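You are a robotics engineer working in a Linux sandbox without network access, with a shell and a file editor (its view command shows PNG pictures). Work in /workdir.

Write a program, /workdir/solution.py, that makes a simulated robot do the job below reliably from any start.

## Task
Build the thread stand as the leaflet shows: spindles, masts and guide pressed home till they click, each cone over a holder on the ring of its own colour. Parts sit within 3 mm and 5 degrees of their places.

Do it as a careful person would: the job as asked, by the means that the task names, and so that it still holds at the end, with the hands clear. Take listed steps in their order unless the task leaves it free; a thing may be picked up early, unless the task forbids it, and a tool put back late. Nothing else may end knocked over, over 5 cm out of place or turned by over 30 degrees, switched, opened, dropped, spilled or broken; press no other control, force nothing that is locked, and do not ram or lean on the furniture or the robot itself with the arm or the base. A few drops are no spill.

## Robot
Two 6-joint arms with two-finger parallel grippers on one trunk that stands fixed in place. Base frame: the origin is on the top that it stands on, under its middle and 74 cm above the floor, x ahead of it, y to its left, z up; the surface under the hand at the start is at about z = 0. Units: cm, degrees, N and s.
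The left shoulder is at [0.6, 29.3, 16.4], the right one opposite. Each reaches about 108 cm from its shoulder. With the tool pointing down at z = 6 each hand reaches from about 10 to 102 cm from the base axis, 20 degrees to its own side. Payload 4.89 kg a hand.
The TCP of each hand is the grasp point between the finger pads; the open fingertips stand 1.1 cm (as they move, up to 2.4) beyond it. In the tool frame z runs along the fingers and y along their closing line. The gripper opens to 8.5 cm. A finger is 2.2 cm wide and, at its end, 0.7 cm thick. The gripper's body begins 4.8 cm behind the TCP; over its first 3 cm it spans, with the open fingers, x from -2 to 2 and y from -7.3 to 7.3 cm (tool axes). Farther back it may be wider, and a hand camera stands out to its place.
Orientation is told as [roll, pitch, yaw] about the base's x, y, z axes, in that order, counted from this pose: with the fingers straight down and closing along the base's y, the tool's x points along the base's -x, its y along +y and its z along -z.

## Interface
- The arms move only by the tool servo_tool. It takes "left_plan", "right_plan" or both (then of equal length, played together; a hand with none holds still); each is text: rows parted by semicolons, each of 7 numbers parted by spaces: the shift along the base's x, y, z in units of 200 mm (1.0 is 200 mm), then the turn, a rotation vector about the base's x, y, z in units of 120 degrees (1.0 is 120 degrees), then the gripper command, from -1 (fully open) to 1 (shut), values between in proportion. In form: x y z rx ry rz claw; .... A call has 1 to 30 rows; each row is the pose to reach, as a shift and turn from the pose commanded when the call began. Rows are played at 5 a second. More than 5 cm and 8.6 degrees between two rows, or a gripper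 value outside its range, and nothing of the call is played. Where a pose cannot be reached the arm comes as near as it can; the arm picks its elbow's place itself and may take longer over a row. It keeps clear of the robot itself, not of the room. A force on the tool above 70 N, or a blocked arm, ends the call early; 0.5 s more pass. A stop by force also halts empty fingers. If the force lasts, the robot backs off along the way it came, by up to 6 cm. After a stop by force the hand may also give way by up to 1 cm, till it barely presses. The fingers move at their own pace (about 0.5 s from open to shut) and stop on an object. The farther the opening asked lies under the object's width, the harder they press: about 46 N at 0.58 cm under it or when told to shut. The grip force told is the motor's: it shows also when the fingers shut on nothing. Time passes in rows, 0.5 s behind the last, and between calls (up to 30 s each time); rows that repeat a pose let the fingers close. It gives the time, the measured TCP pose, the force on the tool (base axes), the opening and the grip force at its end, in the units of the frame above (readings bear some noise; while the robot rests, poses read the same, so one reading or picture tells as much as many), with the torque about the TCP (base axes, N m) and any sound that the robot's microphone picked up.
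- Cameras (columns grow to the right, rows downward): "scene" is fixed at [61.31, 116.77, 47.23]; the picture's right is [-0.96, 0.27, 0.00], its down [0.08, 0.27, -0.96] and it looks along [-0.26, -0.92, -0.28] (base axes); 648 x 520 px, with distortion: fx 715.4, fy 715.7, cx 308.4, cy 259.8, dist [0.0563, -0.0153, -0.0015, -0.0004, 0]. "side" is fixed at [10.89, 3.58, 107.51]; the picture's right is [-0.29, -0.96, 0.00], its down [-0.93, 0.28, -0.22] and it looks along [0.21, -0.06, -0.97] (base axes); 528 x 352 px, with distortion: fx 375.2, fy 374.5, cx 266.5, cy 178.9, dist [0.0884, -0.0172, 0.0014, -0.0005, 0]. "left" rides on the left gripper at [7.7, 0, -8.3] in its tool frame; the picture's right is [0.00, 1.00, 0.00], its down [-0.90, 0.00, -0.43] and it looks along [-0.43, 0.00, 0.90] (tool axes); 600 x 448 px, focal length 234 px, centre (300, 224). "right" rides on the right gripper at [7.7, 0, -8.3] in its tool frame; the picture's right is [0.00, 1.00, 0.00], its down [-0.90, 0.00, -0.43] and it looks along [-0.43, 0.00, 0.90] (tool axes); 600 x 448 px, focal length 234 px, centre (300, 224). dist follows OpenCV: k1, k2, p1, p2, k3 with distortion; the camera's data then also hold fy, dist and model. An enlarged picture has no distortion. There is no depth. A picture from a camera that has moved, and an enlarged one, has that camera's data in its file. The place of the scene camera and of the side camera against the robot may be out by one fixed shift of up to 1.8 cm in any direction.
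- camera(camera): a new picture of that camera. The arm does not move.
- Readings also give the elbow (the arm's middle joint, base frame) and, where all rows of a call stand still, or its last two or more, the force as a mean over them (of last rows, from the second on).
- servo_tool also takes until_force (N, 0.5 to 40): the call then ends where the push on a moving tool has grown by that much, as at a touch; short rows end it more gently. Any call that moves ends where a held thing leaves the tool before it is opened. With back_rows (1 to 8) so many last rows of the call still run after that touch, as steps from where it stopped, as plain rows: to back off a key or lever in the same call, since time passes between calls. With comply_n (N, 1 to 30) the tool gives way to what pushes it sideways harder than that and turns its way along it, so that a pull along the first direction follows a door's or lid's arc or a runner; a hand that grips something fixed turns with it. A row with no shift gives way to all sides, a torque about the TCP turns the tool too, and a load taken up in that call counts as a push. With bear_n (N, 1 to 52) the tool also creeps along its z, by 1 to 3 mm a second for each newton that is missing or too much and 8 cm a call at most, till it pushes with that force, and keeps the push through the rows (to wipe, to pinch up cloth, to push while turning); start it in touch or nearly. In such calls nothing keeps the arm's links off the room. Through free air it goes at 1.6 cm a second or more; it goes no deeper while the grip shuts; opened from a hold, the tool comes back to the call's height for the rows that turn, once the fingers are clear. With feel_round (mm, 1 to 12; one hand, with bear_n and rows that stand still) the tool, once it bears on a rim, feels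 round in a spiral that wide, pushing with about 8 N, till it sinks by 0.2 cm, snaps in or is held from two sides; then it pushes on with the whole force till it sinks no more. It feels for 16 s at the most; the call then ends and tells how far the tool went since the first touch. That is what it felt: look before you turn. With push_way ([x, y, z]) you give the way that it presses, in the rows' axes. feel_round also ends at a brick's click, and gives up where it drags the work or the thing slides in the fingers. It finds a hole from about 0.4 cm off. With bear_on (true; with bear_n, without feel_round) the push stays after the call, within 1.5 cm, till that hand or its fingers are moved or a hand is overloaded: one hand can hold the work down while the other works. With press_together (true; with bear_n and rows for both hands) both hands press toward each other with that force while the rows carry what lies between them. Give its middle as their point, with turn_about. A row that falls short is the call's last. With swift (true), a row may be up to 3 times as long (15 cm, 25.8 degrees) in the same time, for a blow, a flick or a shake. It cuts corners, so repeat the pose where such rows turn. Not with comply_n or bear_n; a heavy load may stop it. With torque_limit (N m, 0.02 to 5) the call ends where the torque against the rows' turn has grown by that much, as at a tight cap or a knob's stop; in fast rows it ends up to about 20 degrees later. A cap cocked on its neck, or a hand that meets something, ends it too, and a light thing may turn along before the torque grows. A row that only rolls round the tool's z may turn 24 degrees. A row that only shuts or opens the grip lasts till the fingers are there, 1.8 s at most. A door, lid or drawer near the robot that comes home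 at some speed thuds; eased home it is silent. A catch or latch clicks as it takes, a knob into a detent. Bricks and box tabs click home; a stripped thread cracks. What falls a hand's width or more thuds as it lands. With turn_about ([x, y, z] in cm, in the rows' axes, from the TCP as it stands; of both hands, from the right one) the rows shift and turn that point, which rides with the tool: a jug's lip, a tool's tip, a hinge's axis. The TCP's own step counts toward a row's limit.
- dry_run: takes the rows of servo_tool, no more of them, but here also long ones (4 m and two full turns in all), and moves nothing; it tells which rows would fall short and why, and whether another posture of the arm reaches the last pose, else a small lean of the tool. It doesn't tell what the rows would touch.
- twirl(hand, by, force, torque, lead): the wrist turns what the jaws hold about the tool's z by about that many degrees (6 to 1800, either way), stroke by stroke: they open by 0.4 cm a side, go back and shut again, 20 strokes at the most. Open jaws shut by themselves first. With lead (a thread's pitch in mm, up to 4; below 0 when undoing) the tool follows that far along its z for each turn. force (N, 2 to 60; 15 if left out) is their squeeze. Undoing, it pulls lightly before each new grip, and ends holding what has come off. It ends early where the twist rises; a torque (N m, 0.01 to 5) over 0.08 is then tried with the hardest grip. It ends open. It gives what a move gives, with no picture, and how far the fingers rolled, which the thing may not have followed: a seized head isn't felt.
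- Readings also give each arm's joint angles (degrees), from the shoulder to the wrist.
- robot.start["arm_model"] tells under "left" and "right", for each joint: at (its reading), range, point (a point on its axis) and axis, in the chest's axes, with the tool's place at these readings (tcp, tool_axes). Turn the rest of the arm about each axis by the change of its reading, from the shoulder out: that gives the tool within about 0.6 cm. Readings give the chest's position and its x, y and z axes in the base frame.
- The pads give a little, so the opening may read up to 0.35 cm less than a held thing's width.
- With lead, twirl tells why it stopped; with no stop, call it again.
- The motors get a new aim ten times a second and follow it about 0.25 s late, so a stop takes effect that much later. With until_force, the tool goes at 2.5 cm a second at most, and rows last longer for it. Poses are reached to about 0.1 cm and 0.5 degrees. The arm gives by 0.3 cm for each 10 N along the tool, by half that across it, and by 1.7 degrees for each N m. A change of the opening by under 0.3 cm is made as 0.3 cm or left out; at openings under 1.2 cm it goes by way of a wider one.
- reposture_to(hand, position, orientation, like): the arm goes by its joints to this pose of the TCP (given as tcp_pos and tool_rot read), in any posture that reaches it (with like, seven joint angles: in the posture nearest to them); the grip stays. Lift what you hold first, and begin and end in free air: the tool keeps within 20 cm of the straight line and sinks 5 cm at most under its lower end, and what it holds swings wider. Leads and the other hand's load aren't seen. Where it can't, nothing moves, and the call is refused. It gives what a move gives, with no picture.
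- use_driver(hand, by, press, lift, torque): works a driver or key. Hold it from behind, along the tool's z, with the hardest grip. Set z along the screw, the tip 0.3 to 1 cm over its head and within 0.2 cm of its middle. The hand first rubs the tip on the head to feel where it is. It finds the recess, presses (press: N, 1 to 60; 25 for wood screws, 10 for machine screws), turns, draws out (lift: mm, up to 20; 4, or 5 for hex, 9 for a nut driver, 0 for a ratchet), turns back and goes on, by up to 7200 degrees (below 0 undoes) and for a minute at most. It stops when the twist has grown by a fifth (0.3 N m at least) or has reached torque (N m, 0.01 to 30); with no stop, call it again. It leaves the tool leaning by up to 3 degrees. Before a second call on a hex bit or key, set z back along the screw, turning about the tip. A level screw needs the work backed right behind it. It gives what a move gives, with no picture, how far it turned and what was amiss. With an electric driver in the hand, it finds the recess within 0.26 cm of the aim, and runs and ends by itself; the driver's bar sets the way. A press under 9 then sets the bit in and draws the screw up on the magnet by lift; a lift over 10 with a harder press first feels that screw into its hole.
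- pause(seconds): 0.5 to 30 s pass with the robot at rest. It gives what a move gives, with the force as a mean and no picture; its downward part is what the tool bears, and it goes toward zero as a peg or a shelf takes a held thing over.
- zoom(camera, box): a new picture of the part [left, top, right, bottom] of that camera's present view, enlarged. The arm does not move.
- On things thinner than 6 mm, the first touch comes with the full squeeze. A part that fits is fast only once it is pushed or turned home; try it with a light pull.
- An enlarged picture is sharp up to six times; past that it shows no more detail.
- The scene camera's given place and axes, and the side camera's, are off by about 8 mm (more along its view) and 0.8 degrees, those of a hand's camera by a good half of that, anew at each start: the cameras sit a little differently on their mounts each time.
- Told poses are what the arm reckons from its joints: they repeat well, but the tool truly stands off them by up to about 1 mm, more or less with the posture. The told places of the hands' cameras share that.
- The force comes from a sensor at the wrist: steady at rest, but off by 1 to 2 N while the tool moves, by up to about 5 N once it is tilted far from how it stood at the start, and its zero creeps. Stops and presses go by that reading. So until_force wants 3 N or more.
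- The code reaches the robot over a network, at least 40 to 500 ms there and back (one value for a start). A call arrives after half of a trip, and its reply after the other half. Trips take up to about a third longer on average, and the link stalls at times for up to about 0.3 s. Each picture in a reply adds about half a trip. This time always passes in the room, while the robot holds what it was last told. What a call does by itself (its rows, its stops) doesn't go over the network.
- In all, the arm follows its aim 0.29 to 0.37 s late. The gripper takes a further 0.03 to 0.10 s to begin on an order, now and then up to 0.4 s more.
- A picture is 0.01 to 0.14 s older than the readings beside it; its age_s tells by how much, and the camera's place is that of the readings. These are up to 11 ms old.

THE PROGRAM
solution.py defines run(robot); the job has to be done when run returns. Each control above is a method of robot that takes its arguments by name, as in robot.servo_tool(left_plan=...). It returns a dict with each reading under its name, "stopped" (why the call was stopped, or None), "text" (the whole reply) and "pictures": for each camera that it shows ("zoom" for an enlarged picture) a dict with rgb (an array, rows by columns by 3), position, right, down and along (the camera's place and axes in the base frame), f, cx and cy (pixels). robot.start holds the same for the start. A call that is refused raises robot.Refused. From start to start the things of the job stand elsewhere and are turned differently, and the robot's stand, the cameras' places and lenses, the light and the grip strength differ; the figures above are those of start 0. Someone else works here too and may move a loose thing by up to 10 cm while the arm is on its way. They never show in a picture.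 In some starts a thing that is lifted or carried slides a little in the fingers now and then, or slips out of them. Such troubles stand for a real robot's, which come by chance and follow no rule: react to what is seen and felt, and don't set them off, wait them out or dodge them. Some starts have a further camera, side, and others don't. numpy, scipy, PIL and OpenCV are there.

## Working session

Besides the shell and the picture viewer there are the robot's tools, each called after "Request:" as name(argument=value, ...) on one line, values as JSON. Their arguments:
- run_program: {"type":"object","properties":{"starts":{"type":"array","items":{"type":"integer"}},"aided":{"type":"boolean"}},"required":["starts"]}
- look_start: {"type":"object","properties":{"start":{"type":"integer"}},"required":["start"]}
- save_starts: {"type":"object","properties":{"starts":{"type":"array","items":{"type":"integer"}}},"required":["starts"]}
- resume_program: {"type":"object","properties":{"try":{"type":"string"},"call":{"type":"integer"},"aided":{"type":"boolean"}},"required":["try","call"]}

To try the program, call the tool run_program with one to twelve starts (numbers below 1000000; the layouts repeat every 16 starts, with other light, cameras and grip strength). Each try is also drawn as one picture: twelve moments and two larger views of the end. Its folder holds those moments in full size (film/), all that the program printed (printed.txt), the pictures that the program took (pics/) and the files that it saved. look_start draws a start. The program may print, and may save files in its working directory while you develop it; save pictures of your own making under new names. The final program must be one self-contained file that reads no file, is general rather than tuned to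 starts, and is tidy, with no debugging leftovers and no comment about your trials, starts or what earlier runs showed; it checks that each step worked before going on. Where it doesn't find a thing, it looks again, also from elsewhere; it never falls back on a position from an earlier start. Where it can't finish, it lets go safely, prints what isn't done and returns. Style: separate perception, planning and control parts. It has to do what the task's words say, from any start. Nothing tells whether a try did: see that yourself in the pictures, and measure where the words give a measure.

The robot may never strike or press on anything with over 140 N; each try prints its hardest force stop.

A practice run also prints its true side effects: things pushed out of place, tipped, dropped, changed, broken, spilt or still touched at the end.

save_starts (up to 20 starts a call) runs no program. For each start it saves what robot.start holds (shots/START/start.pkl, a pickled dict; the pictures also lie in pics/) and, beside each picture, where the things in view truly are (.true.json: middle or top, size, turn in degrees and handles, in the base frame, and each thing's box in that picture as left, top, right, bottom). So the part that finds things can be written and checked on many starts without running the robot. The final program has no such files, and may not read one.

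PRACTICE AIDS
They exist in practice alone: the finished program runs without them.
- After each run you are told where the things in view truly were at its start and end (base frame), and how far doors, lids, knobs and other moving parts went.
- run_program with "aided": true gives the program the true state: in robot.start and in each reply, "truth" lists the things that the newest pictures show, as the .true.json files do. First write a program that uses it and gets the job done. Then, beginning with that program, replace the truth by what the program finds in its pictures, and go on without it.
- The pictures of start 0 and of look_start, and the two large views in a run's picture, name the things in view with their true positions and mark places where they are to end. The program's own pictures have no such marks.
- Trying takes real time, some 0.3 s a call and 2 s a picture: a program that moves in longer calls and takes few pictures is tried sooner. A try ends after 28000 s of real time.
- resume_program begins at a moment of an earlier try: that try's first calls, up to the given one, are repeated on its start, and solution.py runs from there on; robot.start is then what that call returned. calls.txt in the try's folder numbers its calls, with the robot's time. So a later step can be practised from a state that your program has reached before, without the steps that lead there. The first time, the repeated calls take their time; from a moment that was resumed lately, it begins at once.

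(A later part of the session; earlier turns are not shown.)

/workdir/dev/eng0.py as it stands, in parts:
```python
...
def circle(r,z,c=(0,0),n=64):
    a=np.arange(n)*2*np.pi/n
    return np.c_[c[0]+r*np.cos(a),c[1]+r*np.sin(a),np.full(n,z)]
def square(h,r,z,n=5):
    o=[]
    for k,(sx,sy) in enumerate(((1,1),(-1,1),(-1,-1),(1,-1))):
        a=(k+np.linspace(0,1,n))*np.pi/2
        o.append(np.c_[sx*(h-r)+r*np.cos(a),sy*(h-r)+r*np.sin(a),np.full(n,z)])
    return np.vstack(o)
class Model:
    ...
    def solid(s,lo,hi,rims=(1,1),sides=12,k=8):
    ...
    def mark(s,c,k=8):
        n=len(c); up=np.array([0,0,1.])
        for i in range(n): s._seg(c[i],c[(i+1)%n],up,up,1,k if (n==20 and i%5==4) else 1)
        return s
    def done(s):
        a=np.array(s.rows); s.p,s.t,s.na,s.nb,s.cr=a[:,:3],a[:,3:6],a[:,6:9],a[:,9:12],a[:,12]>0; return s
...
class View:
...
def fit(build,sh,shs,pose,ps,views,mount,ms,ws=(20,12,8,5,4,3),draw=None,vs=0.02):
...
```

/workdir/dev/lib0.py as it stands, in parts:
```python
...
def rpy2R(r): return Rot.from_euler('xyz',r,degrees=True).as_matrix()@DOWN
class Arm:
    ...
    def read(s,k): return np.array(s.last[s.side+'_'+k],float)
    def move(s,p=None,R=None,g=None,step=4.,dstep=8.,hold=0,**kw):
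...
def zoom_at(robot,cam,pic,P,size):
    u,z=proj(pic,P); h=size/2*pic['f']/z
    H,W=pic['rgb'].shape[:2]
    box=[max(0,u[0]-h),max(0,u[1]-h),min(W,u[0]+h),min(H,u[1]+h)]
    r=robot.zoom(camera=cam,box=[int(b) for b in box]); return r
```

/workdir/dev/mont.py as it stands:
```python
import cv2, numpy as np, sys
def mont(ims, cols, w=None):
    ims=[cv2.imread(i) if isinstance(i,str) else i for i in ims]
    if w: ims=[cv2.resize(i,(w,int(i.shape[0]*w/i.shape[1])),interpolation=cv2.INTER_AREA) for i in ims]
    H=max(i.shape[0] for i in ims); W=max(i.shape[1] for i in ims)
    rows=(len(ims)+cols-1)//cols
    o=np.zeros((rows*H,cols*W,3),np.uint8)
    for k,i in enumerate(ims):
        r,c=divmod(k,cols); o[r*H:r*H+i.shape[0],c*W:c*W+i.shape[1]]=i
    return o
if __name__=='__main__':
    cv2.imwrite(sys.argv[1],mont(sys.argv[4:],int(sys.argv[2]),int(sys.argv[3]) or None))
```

View /workdir/dev/g_base.png

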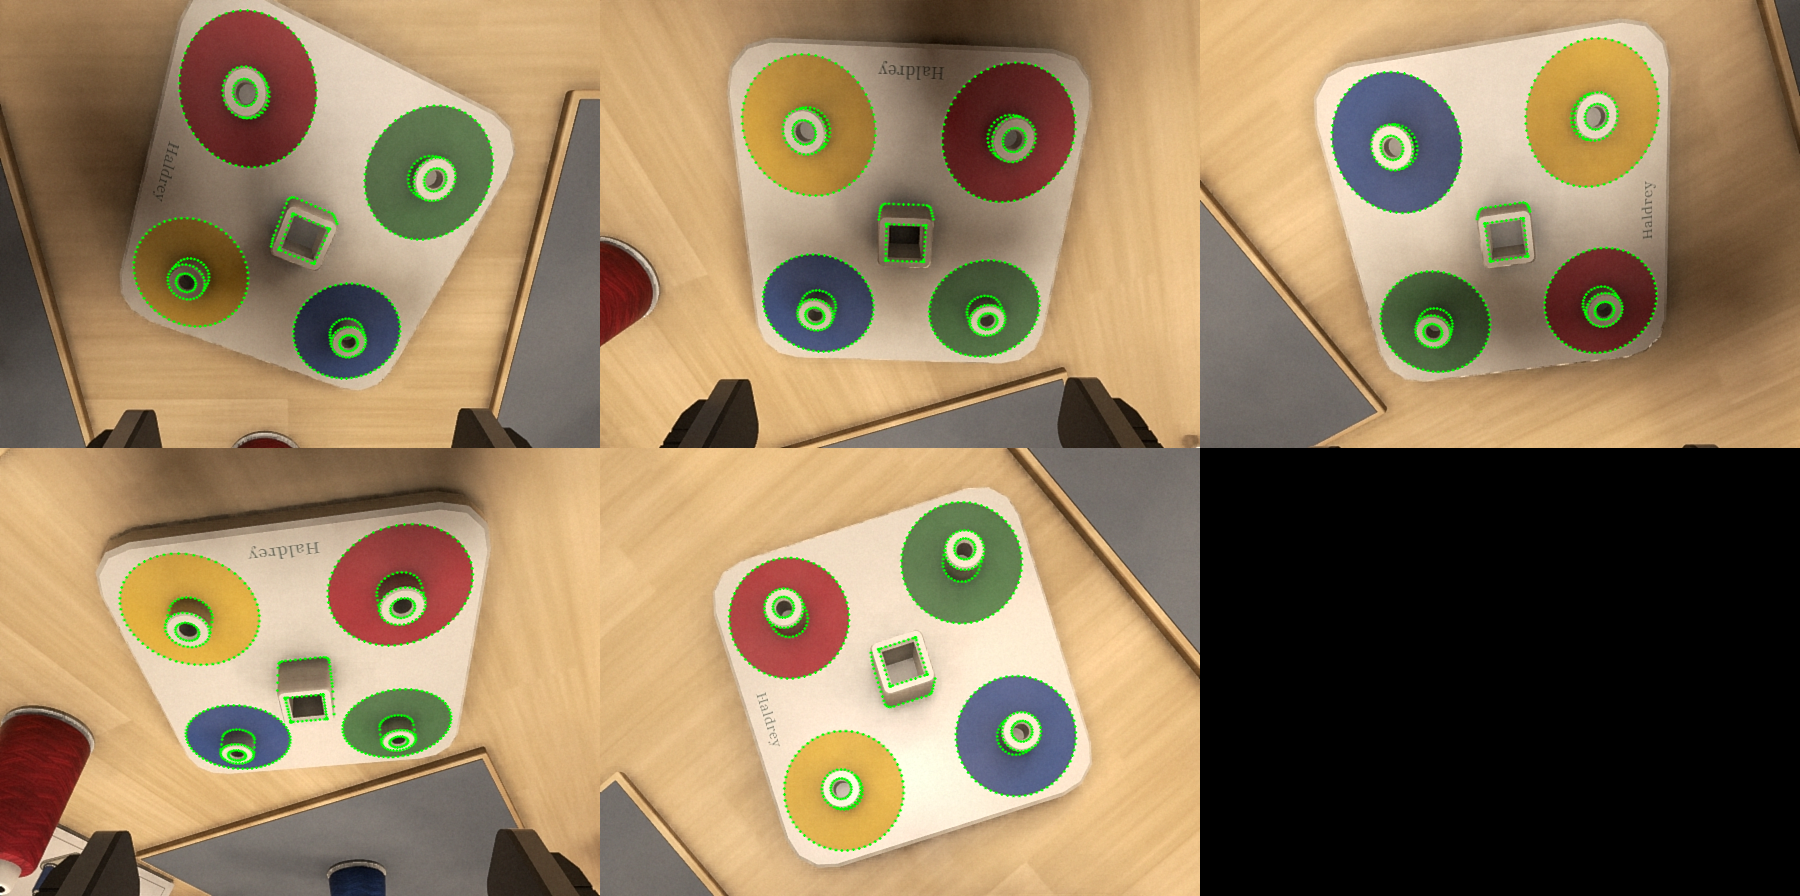

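```bash
cd /workdir/dev; cat > geo2.py <<'E'
from eng0 import *
np.set_printoptions(suppress=True,linewidth=200)
L=pickle.load(open('../runs/003_start0/log.pkl','rb'))
MT={}
for side in ('left','right'):
    V=[View(l) for l in L if l['tag']=='base' and l['side']==side]
    def rings(r):
        M=Model(); a=4.8
        for c in ((a,a),(-a,a),(-a,-a),(a,-a)): M.mark(circle(r,1.4,c))
        return M.done()
    po,m=fit(rings,dict(r=3.2),{},[26.5,-4.4,0,0,0,-23],[1,1,.05,.1,.1,3],V,np.zeros(6),[.5]*6,ws=(25,20,12,8,5,4,3),vs=.04)
    MT[side]=m
def V(*t): return [View(l) for l in L if l['tag'] in t]
def cone(rf,zf,r0,r1,z1,r2,z2,r3,z3,rh):
    return Model().solid(circle(rf,0),circle(rf,zf),(2,1),1).solid(circle(r0,zf),circle(r1,z1),(1,2),20).solid(circle(r1,z1),circle(r2,z2),(0,0),0).solid(circle(r2,z2),circle(r3,z3),(1,2),4).mark(circle(rh,z3)).done()
fit(cone,dict(rf=2.8,zf=.3,r0=2.6,r1=1.9,z1=8.8,r2=1.25,z2=9,r3=1.1,z3=10.2,rh=.85),{},[35.7,21.4,.8,0,0,0],[1,1,.01,.1,.1,.001],V('cone'),MT['left'],[.001]*6,draw='g1.png')
def holder(r0,r1,z1,rh): return Model().solid(circle(r0,0),circle(r1,z1),(2,2),12).mark(circle(rh,z1,n=32)).done()
fit(holder,dict(r0=1.8,r1=1.4,z1=3.6,rh=.47),{},[28.7,-33.5,.8,0,0,0],[1,1,.01,.1,.1,.001],V('holder'),MT['right'],[.001]*6,draw='g2.png')
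def spindle(r,b0,b1,zt,rc,zc,rh): return Model().solid(circle(r,b0,n=32),circle(r,b1,n=32),(1,1),3).solid(circle(r-.002,0),circle(r-.002,zt),(0,2),20).solid(circle(rc,0),circle(rc,zc),(2,2),4).mark(circle(rh,zc,n=32)).done()
fit(spindle,dict(r=.4,b0=6.4,b1=6.8,zt=8.1,rc=1.05,zc=1.2,rh=.6),{},[34.5,-24.6,.8,0,0,0],[1,1,.01,.1,.1,.001],V('spindle'),MT['right'],[.001]*6,draw='g3.png',ws=(12,8,5,4,3))
def thick(h,hc,z0,z1,hh,hb,zb): return Model().solid(square(h,.1,0),square(h,.1,z0),(0,0),20).solid(square(hc,.2,z0),square(hc,.2,z1),(2,2),8).mark(square(hh,.01,z1)).solid(square(hb,.3,0),square(hb,.3,zb),(2,2),4).done()
fit(thick,dict(h=.8,hc=1.1,z0=10,z1=12.4,hh=.75,hb=1.3,zb=1.6),{},[44,-29,.8,0,0,0],[1,1,.01,.1,.1,2],V('thick','thicktop'),MT['right'],[.001]*6,draw='g4.png')
def thin(h,hc,z0,z1,hp,zp,hb,zb): return Model().solid(square(h,.1,0),square(h,.1,z0),(0,0),20).solid(square(hc,.2,z0),square(hc,.2,z1),(2,1),3).solid(square(hp,.08,z1),square(hp,.08,zp),(0,2),5).solid(square(hb,.3,0),square(hb,.3,zb),(2,2),4).done()
fit(thin,dict(h=.6,hc=.8,z0=9.8,z1=10.4,hp=.38,zp=11.7,hb=1.1,zb=1.6),{},[44,-40,.8,0,0,0],[1,1,.01,.1,.1,2],V('thin','thintop'),MT['right'],[.001]*6,draw='g5.png',ws=(30,20,12,8,5,4,3))
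ims=[cv2.imread(f'g{i}.png') for i in (1,2,3,4,5)]
cv2.imwrite('a.png',cv2.resize(np.vstack([ims[0][:448],ims[2],ims[3][:448],ims[4][448:]]),None,fx=.8,fy=.8,interpolation=cv2.INTER_AREA))
E
python3 geo2.py
```

```text
{'r': 3.176} 
 pose [ 26.475  -4.44    0.007  -0.066   0.    -22.52 ] mount [-0.19  -0.026  0.063  0.211  0.108  0.439] view [-0.01  0.01 -0.02 -0.01 -0.    0.   -0.   -0.   -0.01  0.01  0.01  0.03  0.   -0.02 -0.01]
{'r': 3.186} 
 pose [ 26.45   -4.465  -0.014  -0.07   -0.013 -22.514] mount [-0.178 -0.44   0.165 -0.267 -0.115  0.234] view [-0.    0.    0.02  0.02  0.01 -0.   -0.01 -0.    0.01 -0.02 -0.01 -0.02  0.   -0.   -0.01]
{'rf': 2.806, 'zf': 0.247, 'r0': 2.741, 'r1': 1.9, 'z1': 8.86, 'r2': 1.299, 'z2': 9.009, 'r3': 1.068, 'z3': 10.165, 'rh': 0.827} 
 pose [35.706 21.387  0.807 -0.064 -0.001  0.   ] mount [-0.19  -0.026  0.063  0.211  0.108  0.439] view [ 0.01 -0.01  0.01 -0.01 -0.01  0.01 -0.01  0.01 -0.01  0.    0.01  0.02]
{'r0': 1.804, 'r1': 1.306, 'z1': 3.599, 'rh': 0.461} 
 pose [ 28.707 -33.563   0.805  -0.112   0.01    0.   ] mount [-0.178 -0.44   0.165 -0.267 -0.115  0.234] view [ 0.    0.01 -0.    0.    0.   -0.   -0.   -0.02  0.03]
{'r': 0.397, 'b0': 6.612, 'b1': 6.613, 'zt': 8.111, 'rc': 0.986, 'zc': 1.201, 'rh': 0.578} 
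 pose [ 34.487 -24.643   0.8    -0.096  -0.018  -0.   ] mount [-0.178 -0.44   0.165 -0.267 -0.115  0.234] view [-0.   -0.    0.   -0.    0.   -0.01  0.01 -0.    0.01]
{'h': 0.801, 'hc': 1.093, 'z0': 9.999, 'z1': 12.408, 'hh': 0.761, 'hb': 1.356, 'zb': 1.533} 
 pose [ 43.994 -29.044   0.798  -0.067  -0.011   0.045] mount [-0.178 -0.44   0.165 -0.267 -0.115  0.234] view [-0.01  0.02 -0.01 -0.02  0.02 -0.01  0.01 -0.01 -0.02  0.   -0.02 -0.    0.01 -0.01  0.01  0.01  0.    0.02]
{'h': 0.605, 'hc': 0.804, 'z0': 9.79, 'z1': 10.396, 'hp': 0.403, 'zp': 11.645, 'hb': 1.159, 'zb': 1.484} 
 pose [ 44.007 -40.035   0.798  -0.08   -0.02    0.083] mount [-0.178 -0.44   0.165 -0.267 -0.115  0.234] view [ 0.   -0.01  0.    0.   -0.01  0.01  0.01  0.01  0.01  0.01  0.01  0.   -0.02  0.   -0.01 -0.01  0.   -0.01]
```

View /workdir/dev/a.png

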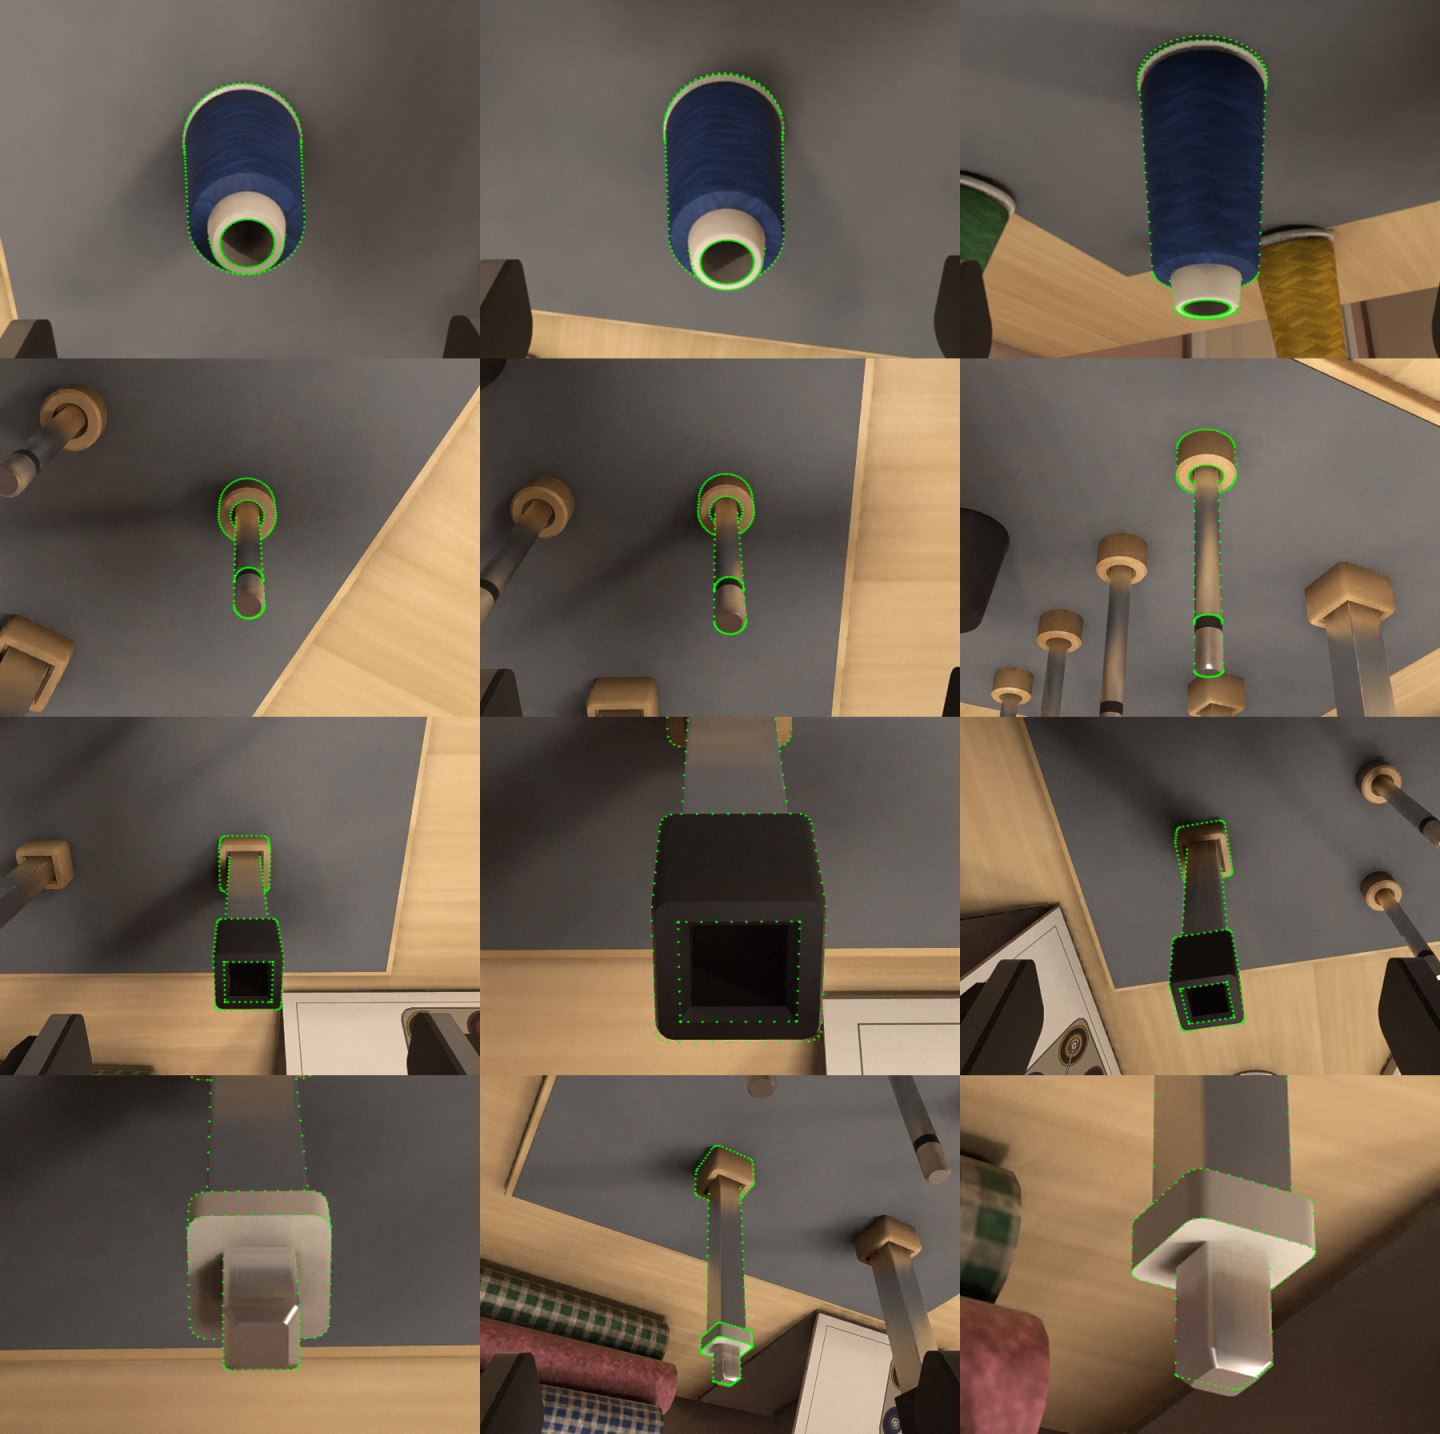

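```bash
cd /workdir; cat dev/lib0.py - > solution.py <<'E'
import time
LOG=[]
def shot(robot,A,tag,items,full=True):
    pic=robot.camera(camera=A.side); tr=pic['truth']; pic=pic['pictures'][A.side]
    st={k:v for k,v in A.last.items() if k not in('pictures','text')}; st['truth']=tr
    LOG.append(dict(tag=tag+'_full',side=A.side,pic=pic,st=st))
    for t,P,s in items:
        try:
            z=zoom_at(robot,A.side,pic,P,s)['pictures']['zoom']
            LOG.append(dict(tag=t,side=A.side,pic=z,st=st))
        except Exception as e: print(t,e)
    return tr
def near(tr,name,P): return min((t for t in tr if t['name']==name),key=lambda t:np.linalg.norm(np.array(t['centre'])-P))
STD=None
def extra(r): return {k:v for k,v in r.items() if k not in STD and 'joints allow' not in k and 'mean' not in k}
def st(A,tag): print('  ',tag,'cmd',A.p.round(2),'at',A.read('tcp_pos'),'F',A.read('force'),'op',A.read('opening'),A.read('finger_force'),extra(A.last))
def run(robot):
    global STD; STD=set(robot.start)
    try: job(robot)
    finally: pickle.dump(LOG,open('log.pkl','wb'))
def job(robot):
    L=Arm(robot,'left'); R=Arm(robot,'right'); T=robot.start['truth']
    L.move([45,40,35]); R.move([40,-30,28])
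    B=near(T,'thread stand base',0); by=(B['yaw']+45)%90-45; bc=np.array(B['centre'])*[1,1,0]
    seats=[bc+4.8*2**.5*np.array([np.cos(a),np.sin(a),0]) for a in np.radians(by+45+90*np.arange(4))]
    def put(A,t,gz,y0,seat,y1,ztop,depth,press,zs,g0=0):
        name=t['name']; P=np.array(t['centre']); print(name,P,'->',seat)
        A.move([*A.p[:2],max(zs,A.p[2])]); A.move([*P[:2],zs],rpy2R([0,0,y0]),g=g0)
        t=near(shot(robot,A,name,[(name,P,14 if name!='cone holder' else 7)]),name,P); P=np.array(t['centre'])
        A.move([*P[:2],zs]); A.move([*P[:2],t['foot_top_z'][0]+gz],step=2); st(A,'down')
        A.move(g=1,hold=2); st(A,'shut')
        A.move([*P[:2],zs],step=2); st(A,'up')
        A.move([*seat[:2],zs],rpy2R([0,0,y1])); A.move([*seat[:2],ztop+gz+.6],step=2); st(A,'hover')
        Q=A.p+[0,0,t['size'][2]/2-gz]
        print('   held',near(shot(robot,A,'held '+name,[('held '+name,Q,t['size'][2]+2 if name!='thread guide' else 14)]),name,Q))
        A.move(A.p-[0,0,.6+depth],step=.3,until_force=4); st(A,'touch')
        print('   truth',near(robot.camera(camera=A.side)['truth'],name,Q))
        if press:
            for k in range(14):
                A.move(A.p-[0,0,.2],hold=1); st(A,'press')
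                if A.read('force')[2]>48: break
            print('   truth',near(robot.camera(camera=A.side)['truth'],name,Q))
            A.move(A.read('tcp_pos')); st(A,'ease')
            A.move(A.p+[0,0,.1]); st(A,'pull')
            A.move(A.p-[0,0,.1])
        A.move(g=g0,hold=2); st(A,'open'); A.move([*A.p[:2],zs],step=2)
        print('   truth',near(shot(robot,A,'set '+name,[('set '+name,seat+[0,0,ztop],16)]),name,Q))
    def all_(n): return [t for t in T if t['name']==n]
    for t,s in list(zip(all_('spindle'),seats))[:2]: put(R,t,7.2,90,s,45,2.6,2.4,True,19)
    for t,s in list(zip(sorted(all_('cone holder'),key=lambda t:-t['centre'][1]),seats))[:2]: put(R,t,4,20,s,20,9.2,6.7,False,17,-.3)
    put(R,all_('thick mast')[0],11.4,0,bc,by,3.6,3.4,True,26)
    for k,(t,s) in list(enumerate(zip(all_('thread cone'),seats)))[:2]: put(L,t,8,0,s,(by+45+90*k+135)%180-135,9.2,8,False,25,-.8)
    L.move([45,40,35],rpy2R([0,0,0]))
    put(R,all_('thin mast')[0],8.2,0,bc,by,13.8,3,True,27)
    L.move([35,55,35],rpy2R([0,0,0]))
    g=all_('thread guide')[0]
    R.move([*R.p[:2],33]); 
    put(R,g,3.9,(g['yaw']-45)%90+45,bc,by+90,23.8,2.5,True,33)
E
```

```text
(no output)
```

Request:
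run_program(starts=[12], aided=true)

```text
start 12: the program ran to its end; ended at 352 s after 257 calls; force stops 1, the hardest at 78 N; side effects: none; picture: runs/004_start12/film.png
truly, at the start (base frame, cm): thread stand base middle [38.9, 1.8, 1.8], turned 1.0 degrees; cone holder middle [30.0, -14.7, 2.2], turned 162.0 degrees; thread cone middle [42.4, 17.5, 5.9], turned 121.0 degrees; cone holder middle [28.4, -27.5, 2.6], turned -142.0 degrees; thread cone middle [32.5, 36.1, 5.9], turned 175.0 degrees; cone holder middle [26.1, -34.5, 2.6], turned -136.0 degrees; thread cone middle [47.8, 28.4, 5.9], turned -156.0 degrees; cone holder middle [23.7, -17.2, 2.6], turned -174.0 degrees; thread cone middle [52.8, 37.2, 5.6], turned 95.0 degrees; spindle middle [33.7, -21.0, 4.9], turned 90.0 degrees; spindle middle [33.7, -27.6, 4.9], turned 90.0 degrees; spindle middle [33.7, -34.2, 4.9], turned 90.0 degrees; spindle middle [33.6, -40.8, 4.9], turned 90.0 degrees; thick mast middle [43.2, -25.4, 7.0], turned -90.0 degrees; thin mast middle [43.1, -36.4, 6.7], turned -90.0 degrees; thread guide middle [20.0, 31.6, 2.4], turned -135.0 degrees
truly, at the end (base frame, cm): thread stand base middle [38.9, 1.8, 1.8], turned 1.0 degrees; cone holder middle [43.6, 6.8, 4.4], turned -148.0 degrees; thread cone middle [47.8, 16.6, 3.1], turned -165.0 degrees; cone holder middle [28.4, -27.5, 2.6], turned -142.0 degrees; thread cone middle [33.8, 6.5, 6.5], turned 129.0 degrees; cone holder middle [26.1, -34.5, 2.6], turned -136.0 degrees; thread cone middle [47.8, 28.4, 5.9], turned -156.0 degrees; cone holder middle [33.9, 6.5, 4.4], turned -162.0 degrees; thread cone middle [52.8, 37.2, 5.6], turned 95.0 degrees; spindle middle [43.6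, 6.7, 5.5], turned 44.0 degrees; spindle middle [34.0, 6.5, 5.5], turned 44.0 degrees; spindle middle [33.7, -34.2, 4.9], turned 90.0 degrees; spindle middle [33.6, -40.8, 4.9], turned 90.0 degrees; thick mast middle [38.9, 1.8, 7.6], turned -89.0 degrees; thin mast middle [36.8, -9.4, 1.5], turned -89.0 degrees; thread guide middle [20.0, 31.6, 2.4], turned -135.0 degrees
yaw': -135.0, 'tilt': 0, 'foot_top_z': [0.8, 3.9]}
   press cmd [38.9  1.8 25. ] at [41.45 -2.23 39.99] F [ 0.4 -0.7  0.8] op 0.0 43.3 {'stops so far': '1, the hardest at 78 N'}
   press cmd [38.9  1.8 24.8] at [41.47 -2.23 39.78] F [ 0.3 -0.7  0.8] op 0.0 44.0 {'stops so far': '1, the hardest at 78 N'}
   press cmd [38.9  1.8 24.6] at [41.46 -2.24 39.57] F [ 0.1 -0.7  1.5] op 0.0 43.7 {'stops so far': '1, the hardest at 78 N'}
   press cmd [38.9  1.8 24.4] at [41.48 -2.26 39.35] F [ 0.1 -0.2  1.6] op 0.0 44.0 {'stops so far': '1, the hardest at 78 N'}
   press cmd [38.9  1.8 24.2] at [41.46 -2.24 39.17] F [ 0.3 -0.3  1.3] op 0.0 43.6 {'stops so far': '1, the hardest at 78 N'}
   press cmd [38.9  1.8 24. ] at [41.46 -2.25 38.92] F [ 0.5 -0.1  1.1] op 0.0 43.6 {'stops so far': '1, the hardest at 78 N'}
   press cmd [38.9  1.8 23.8] at [41.46 -2.24 38.8 ] F [ 0.4 -0.3  1.2] op 0.0 43.5 {'stops so far': '1, the hardest at 78 N'}
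   press cmd [38.9  1.8 23.6] at [41.48 -2.25 38.57] F [ 0.3 -0.3  0.9] op 0.0 44.2 {'stops so far': '1, the hardest at 78 N'}
   press cmd [38.9  1.8 23.4] at [41.45 -2.25 38.37] F [ 0.2 -0.3  1.3] op 0.0 43.8 {'stops so far': '1, the hardest at 78 N'}
   press cmd [38.9  1.8 23.2] at [41.47 -2.22 38.19] F [ 0.2 -0.5  1.5] op 0.0 44.1 {'stops so far': '1, the hardest at 78 N'}
   press cmd [38.9  1.8 23. ] at [41.48 -2.23 37.98] F [ 0.  -0.4  1.5] op 0.0 43.9 {'stops so far': '1, the hardest at 78 N'}
   press cmd [38.9  1.8 22.8] at [41.47 -2.25 37.75] F [ 0.3 -0.3  1.3] op 0.0 43.5 {'stops so far': '1, the hardest at 78 N'}
   press cmd [38.9  1.8 22.6] at [41.47 -2.23 37.62] F [ 0.7 -0.2  1.7] op 0.0 44.0 {'stops so far': '1, the hardest at 78 N'}
   press cmd [38.9  1.8 22.4] at [41.48 -2.24 37.4 ] F [-0.1 -0.4  1.5] op 0.0 43.7 {'stops so far': '1, the hardest at 78 N'}
   truth {'name': 'thread guide', 'centre': [20.0, 31.6, 2.4], 'size': [10.8, 10.8, 3.1], 'yaw': -135.0, 'tilt': 0, 'foot_top_z': [0.8, 3.9]}
   ease cmd [41.48 -2.24 37.4 ] at [44.02 -6.3  52.45] F [-0.1 -0.6  0.6] op 0.0 43.6 {'stops so far': '1, the hardest at 78 N'}
   pull cmd [41.48 -2.24 37.5 ] at [44.04 -6.31 52.52] F [ 0.3 -0.3  0.5] op 0.0 43.8 {'stops so far': '1, the hardest at 78 N'}
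   open cmd [41.48 -2.24 37.4 ] at [44.02 -6.31 52.4 ] F [ 0.2 -0.7  0.6] op 4.24 0.1 {'stops so far': '1, the hardest at 78 N'}
   truth {'name': 'thread guide', 'centre': [20.0, 31.6, 2.4], 'size': [10.8, 10.8, 3.1], 'yaw': -135.0, 'tilt': 0, 'foot_top_z': [0.8, 3.9]}
```

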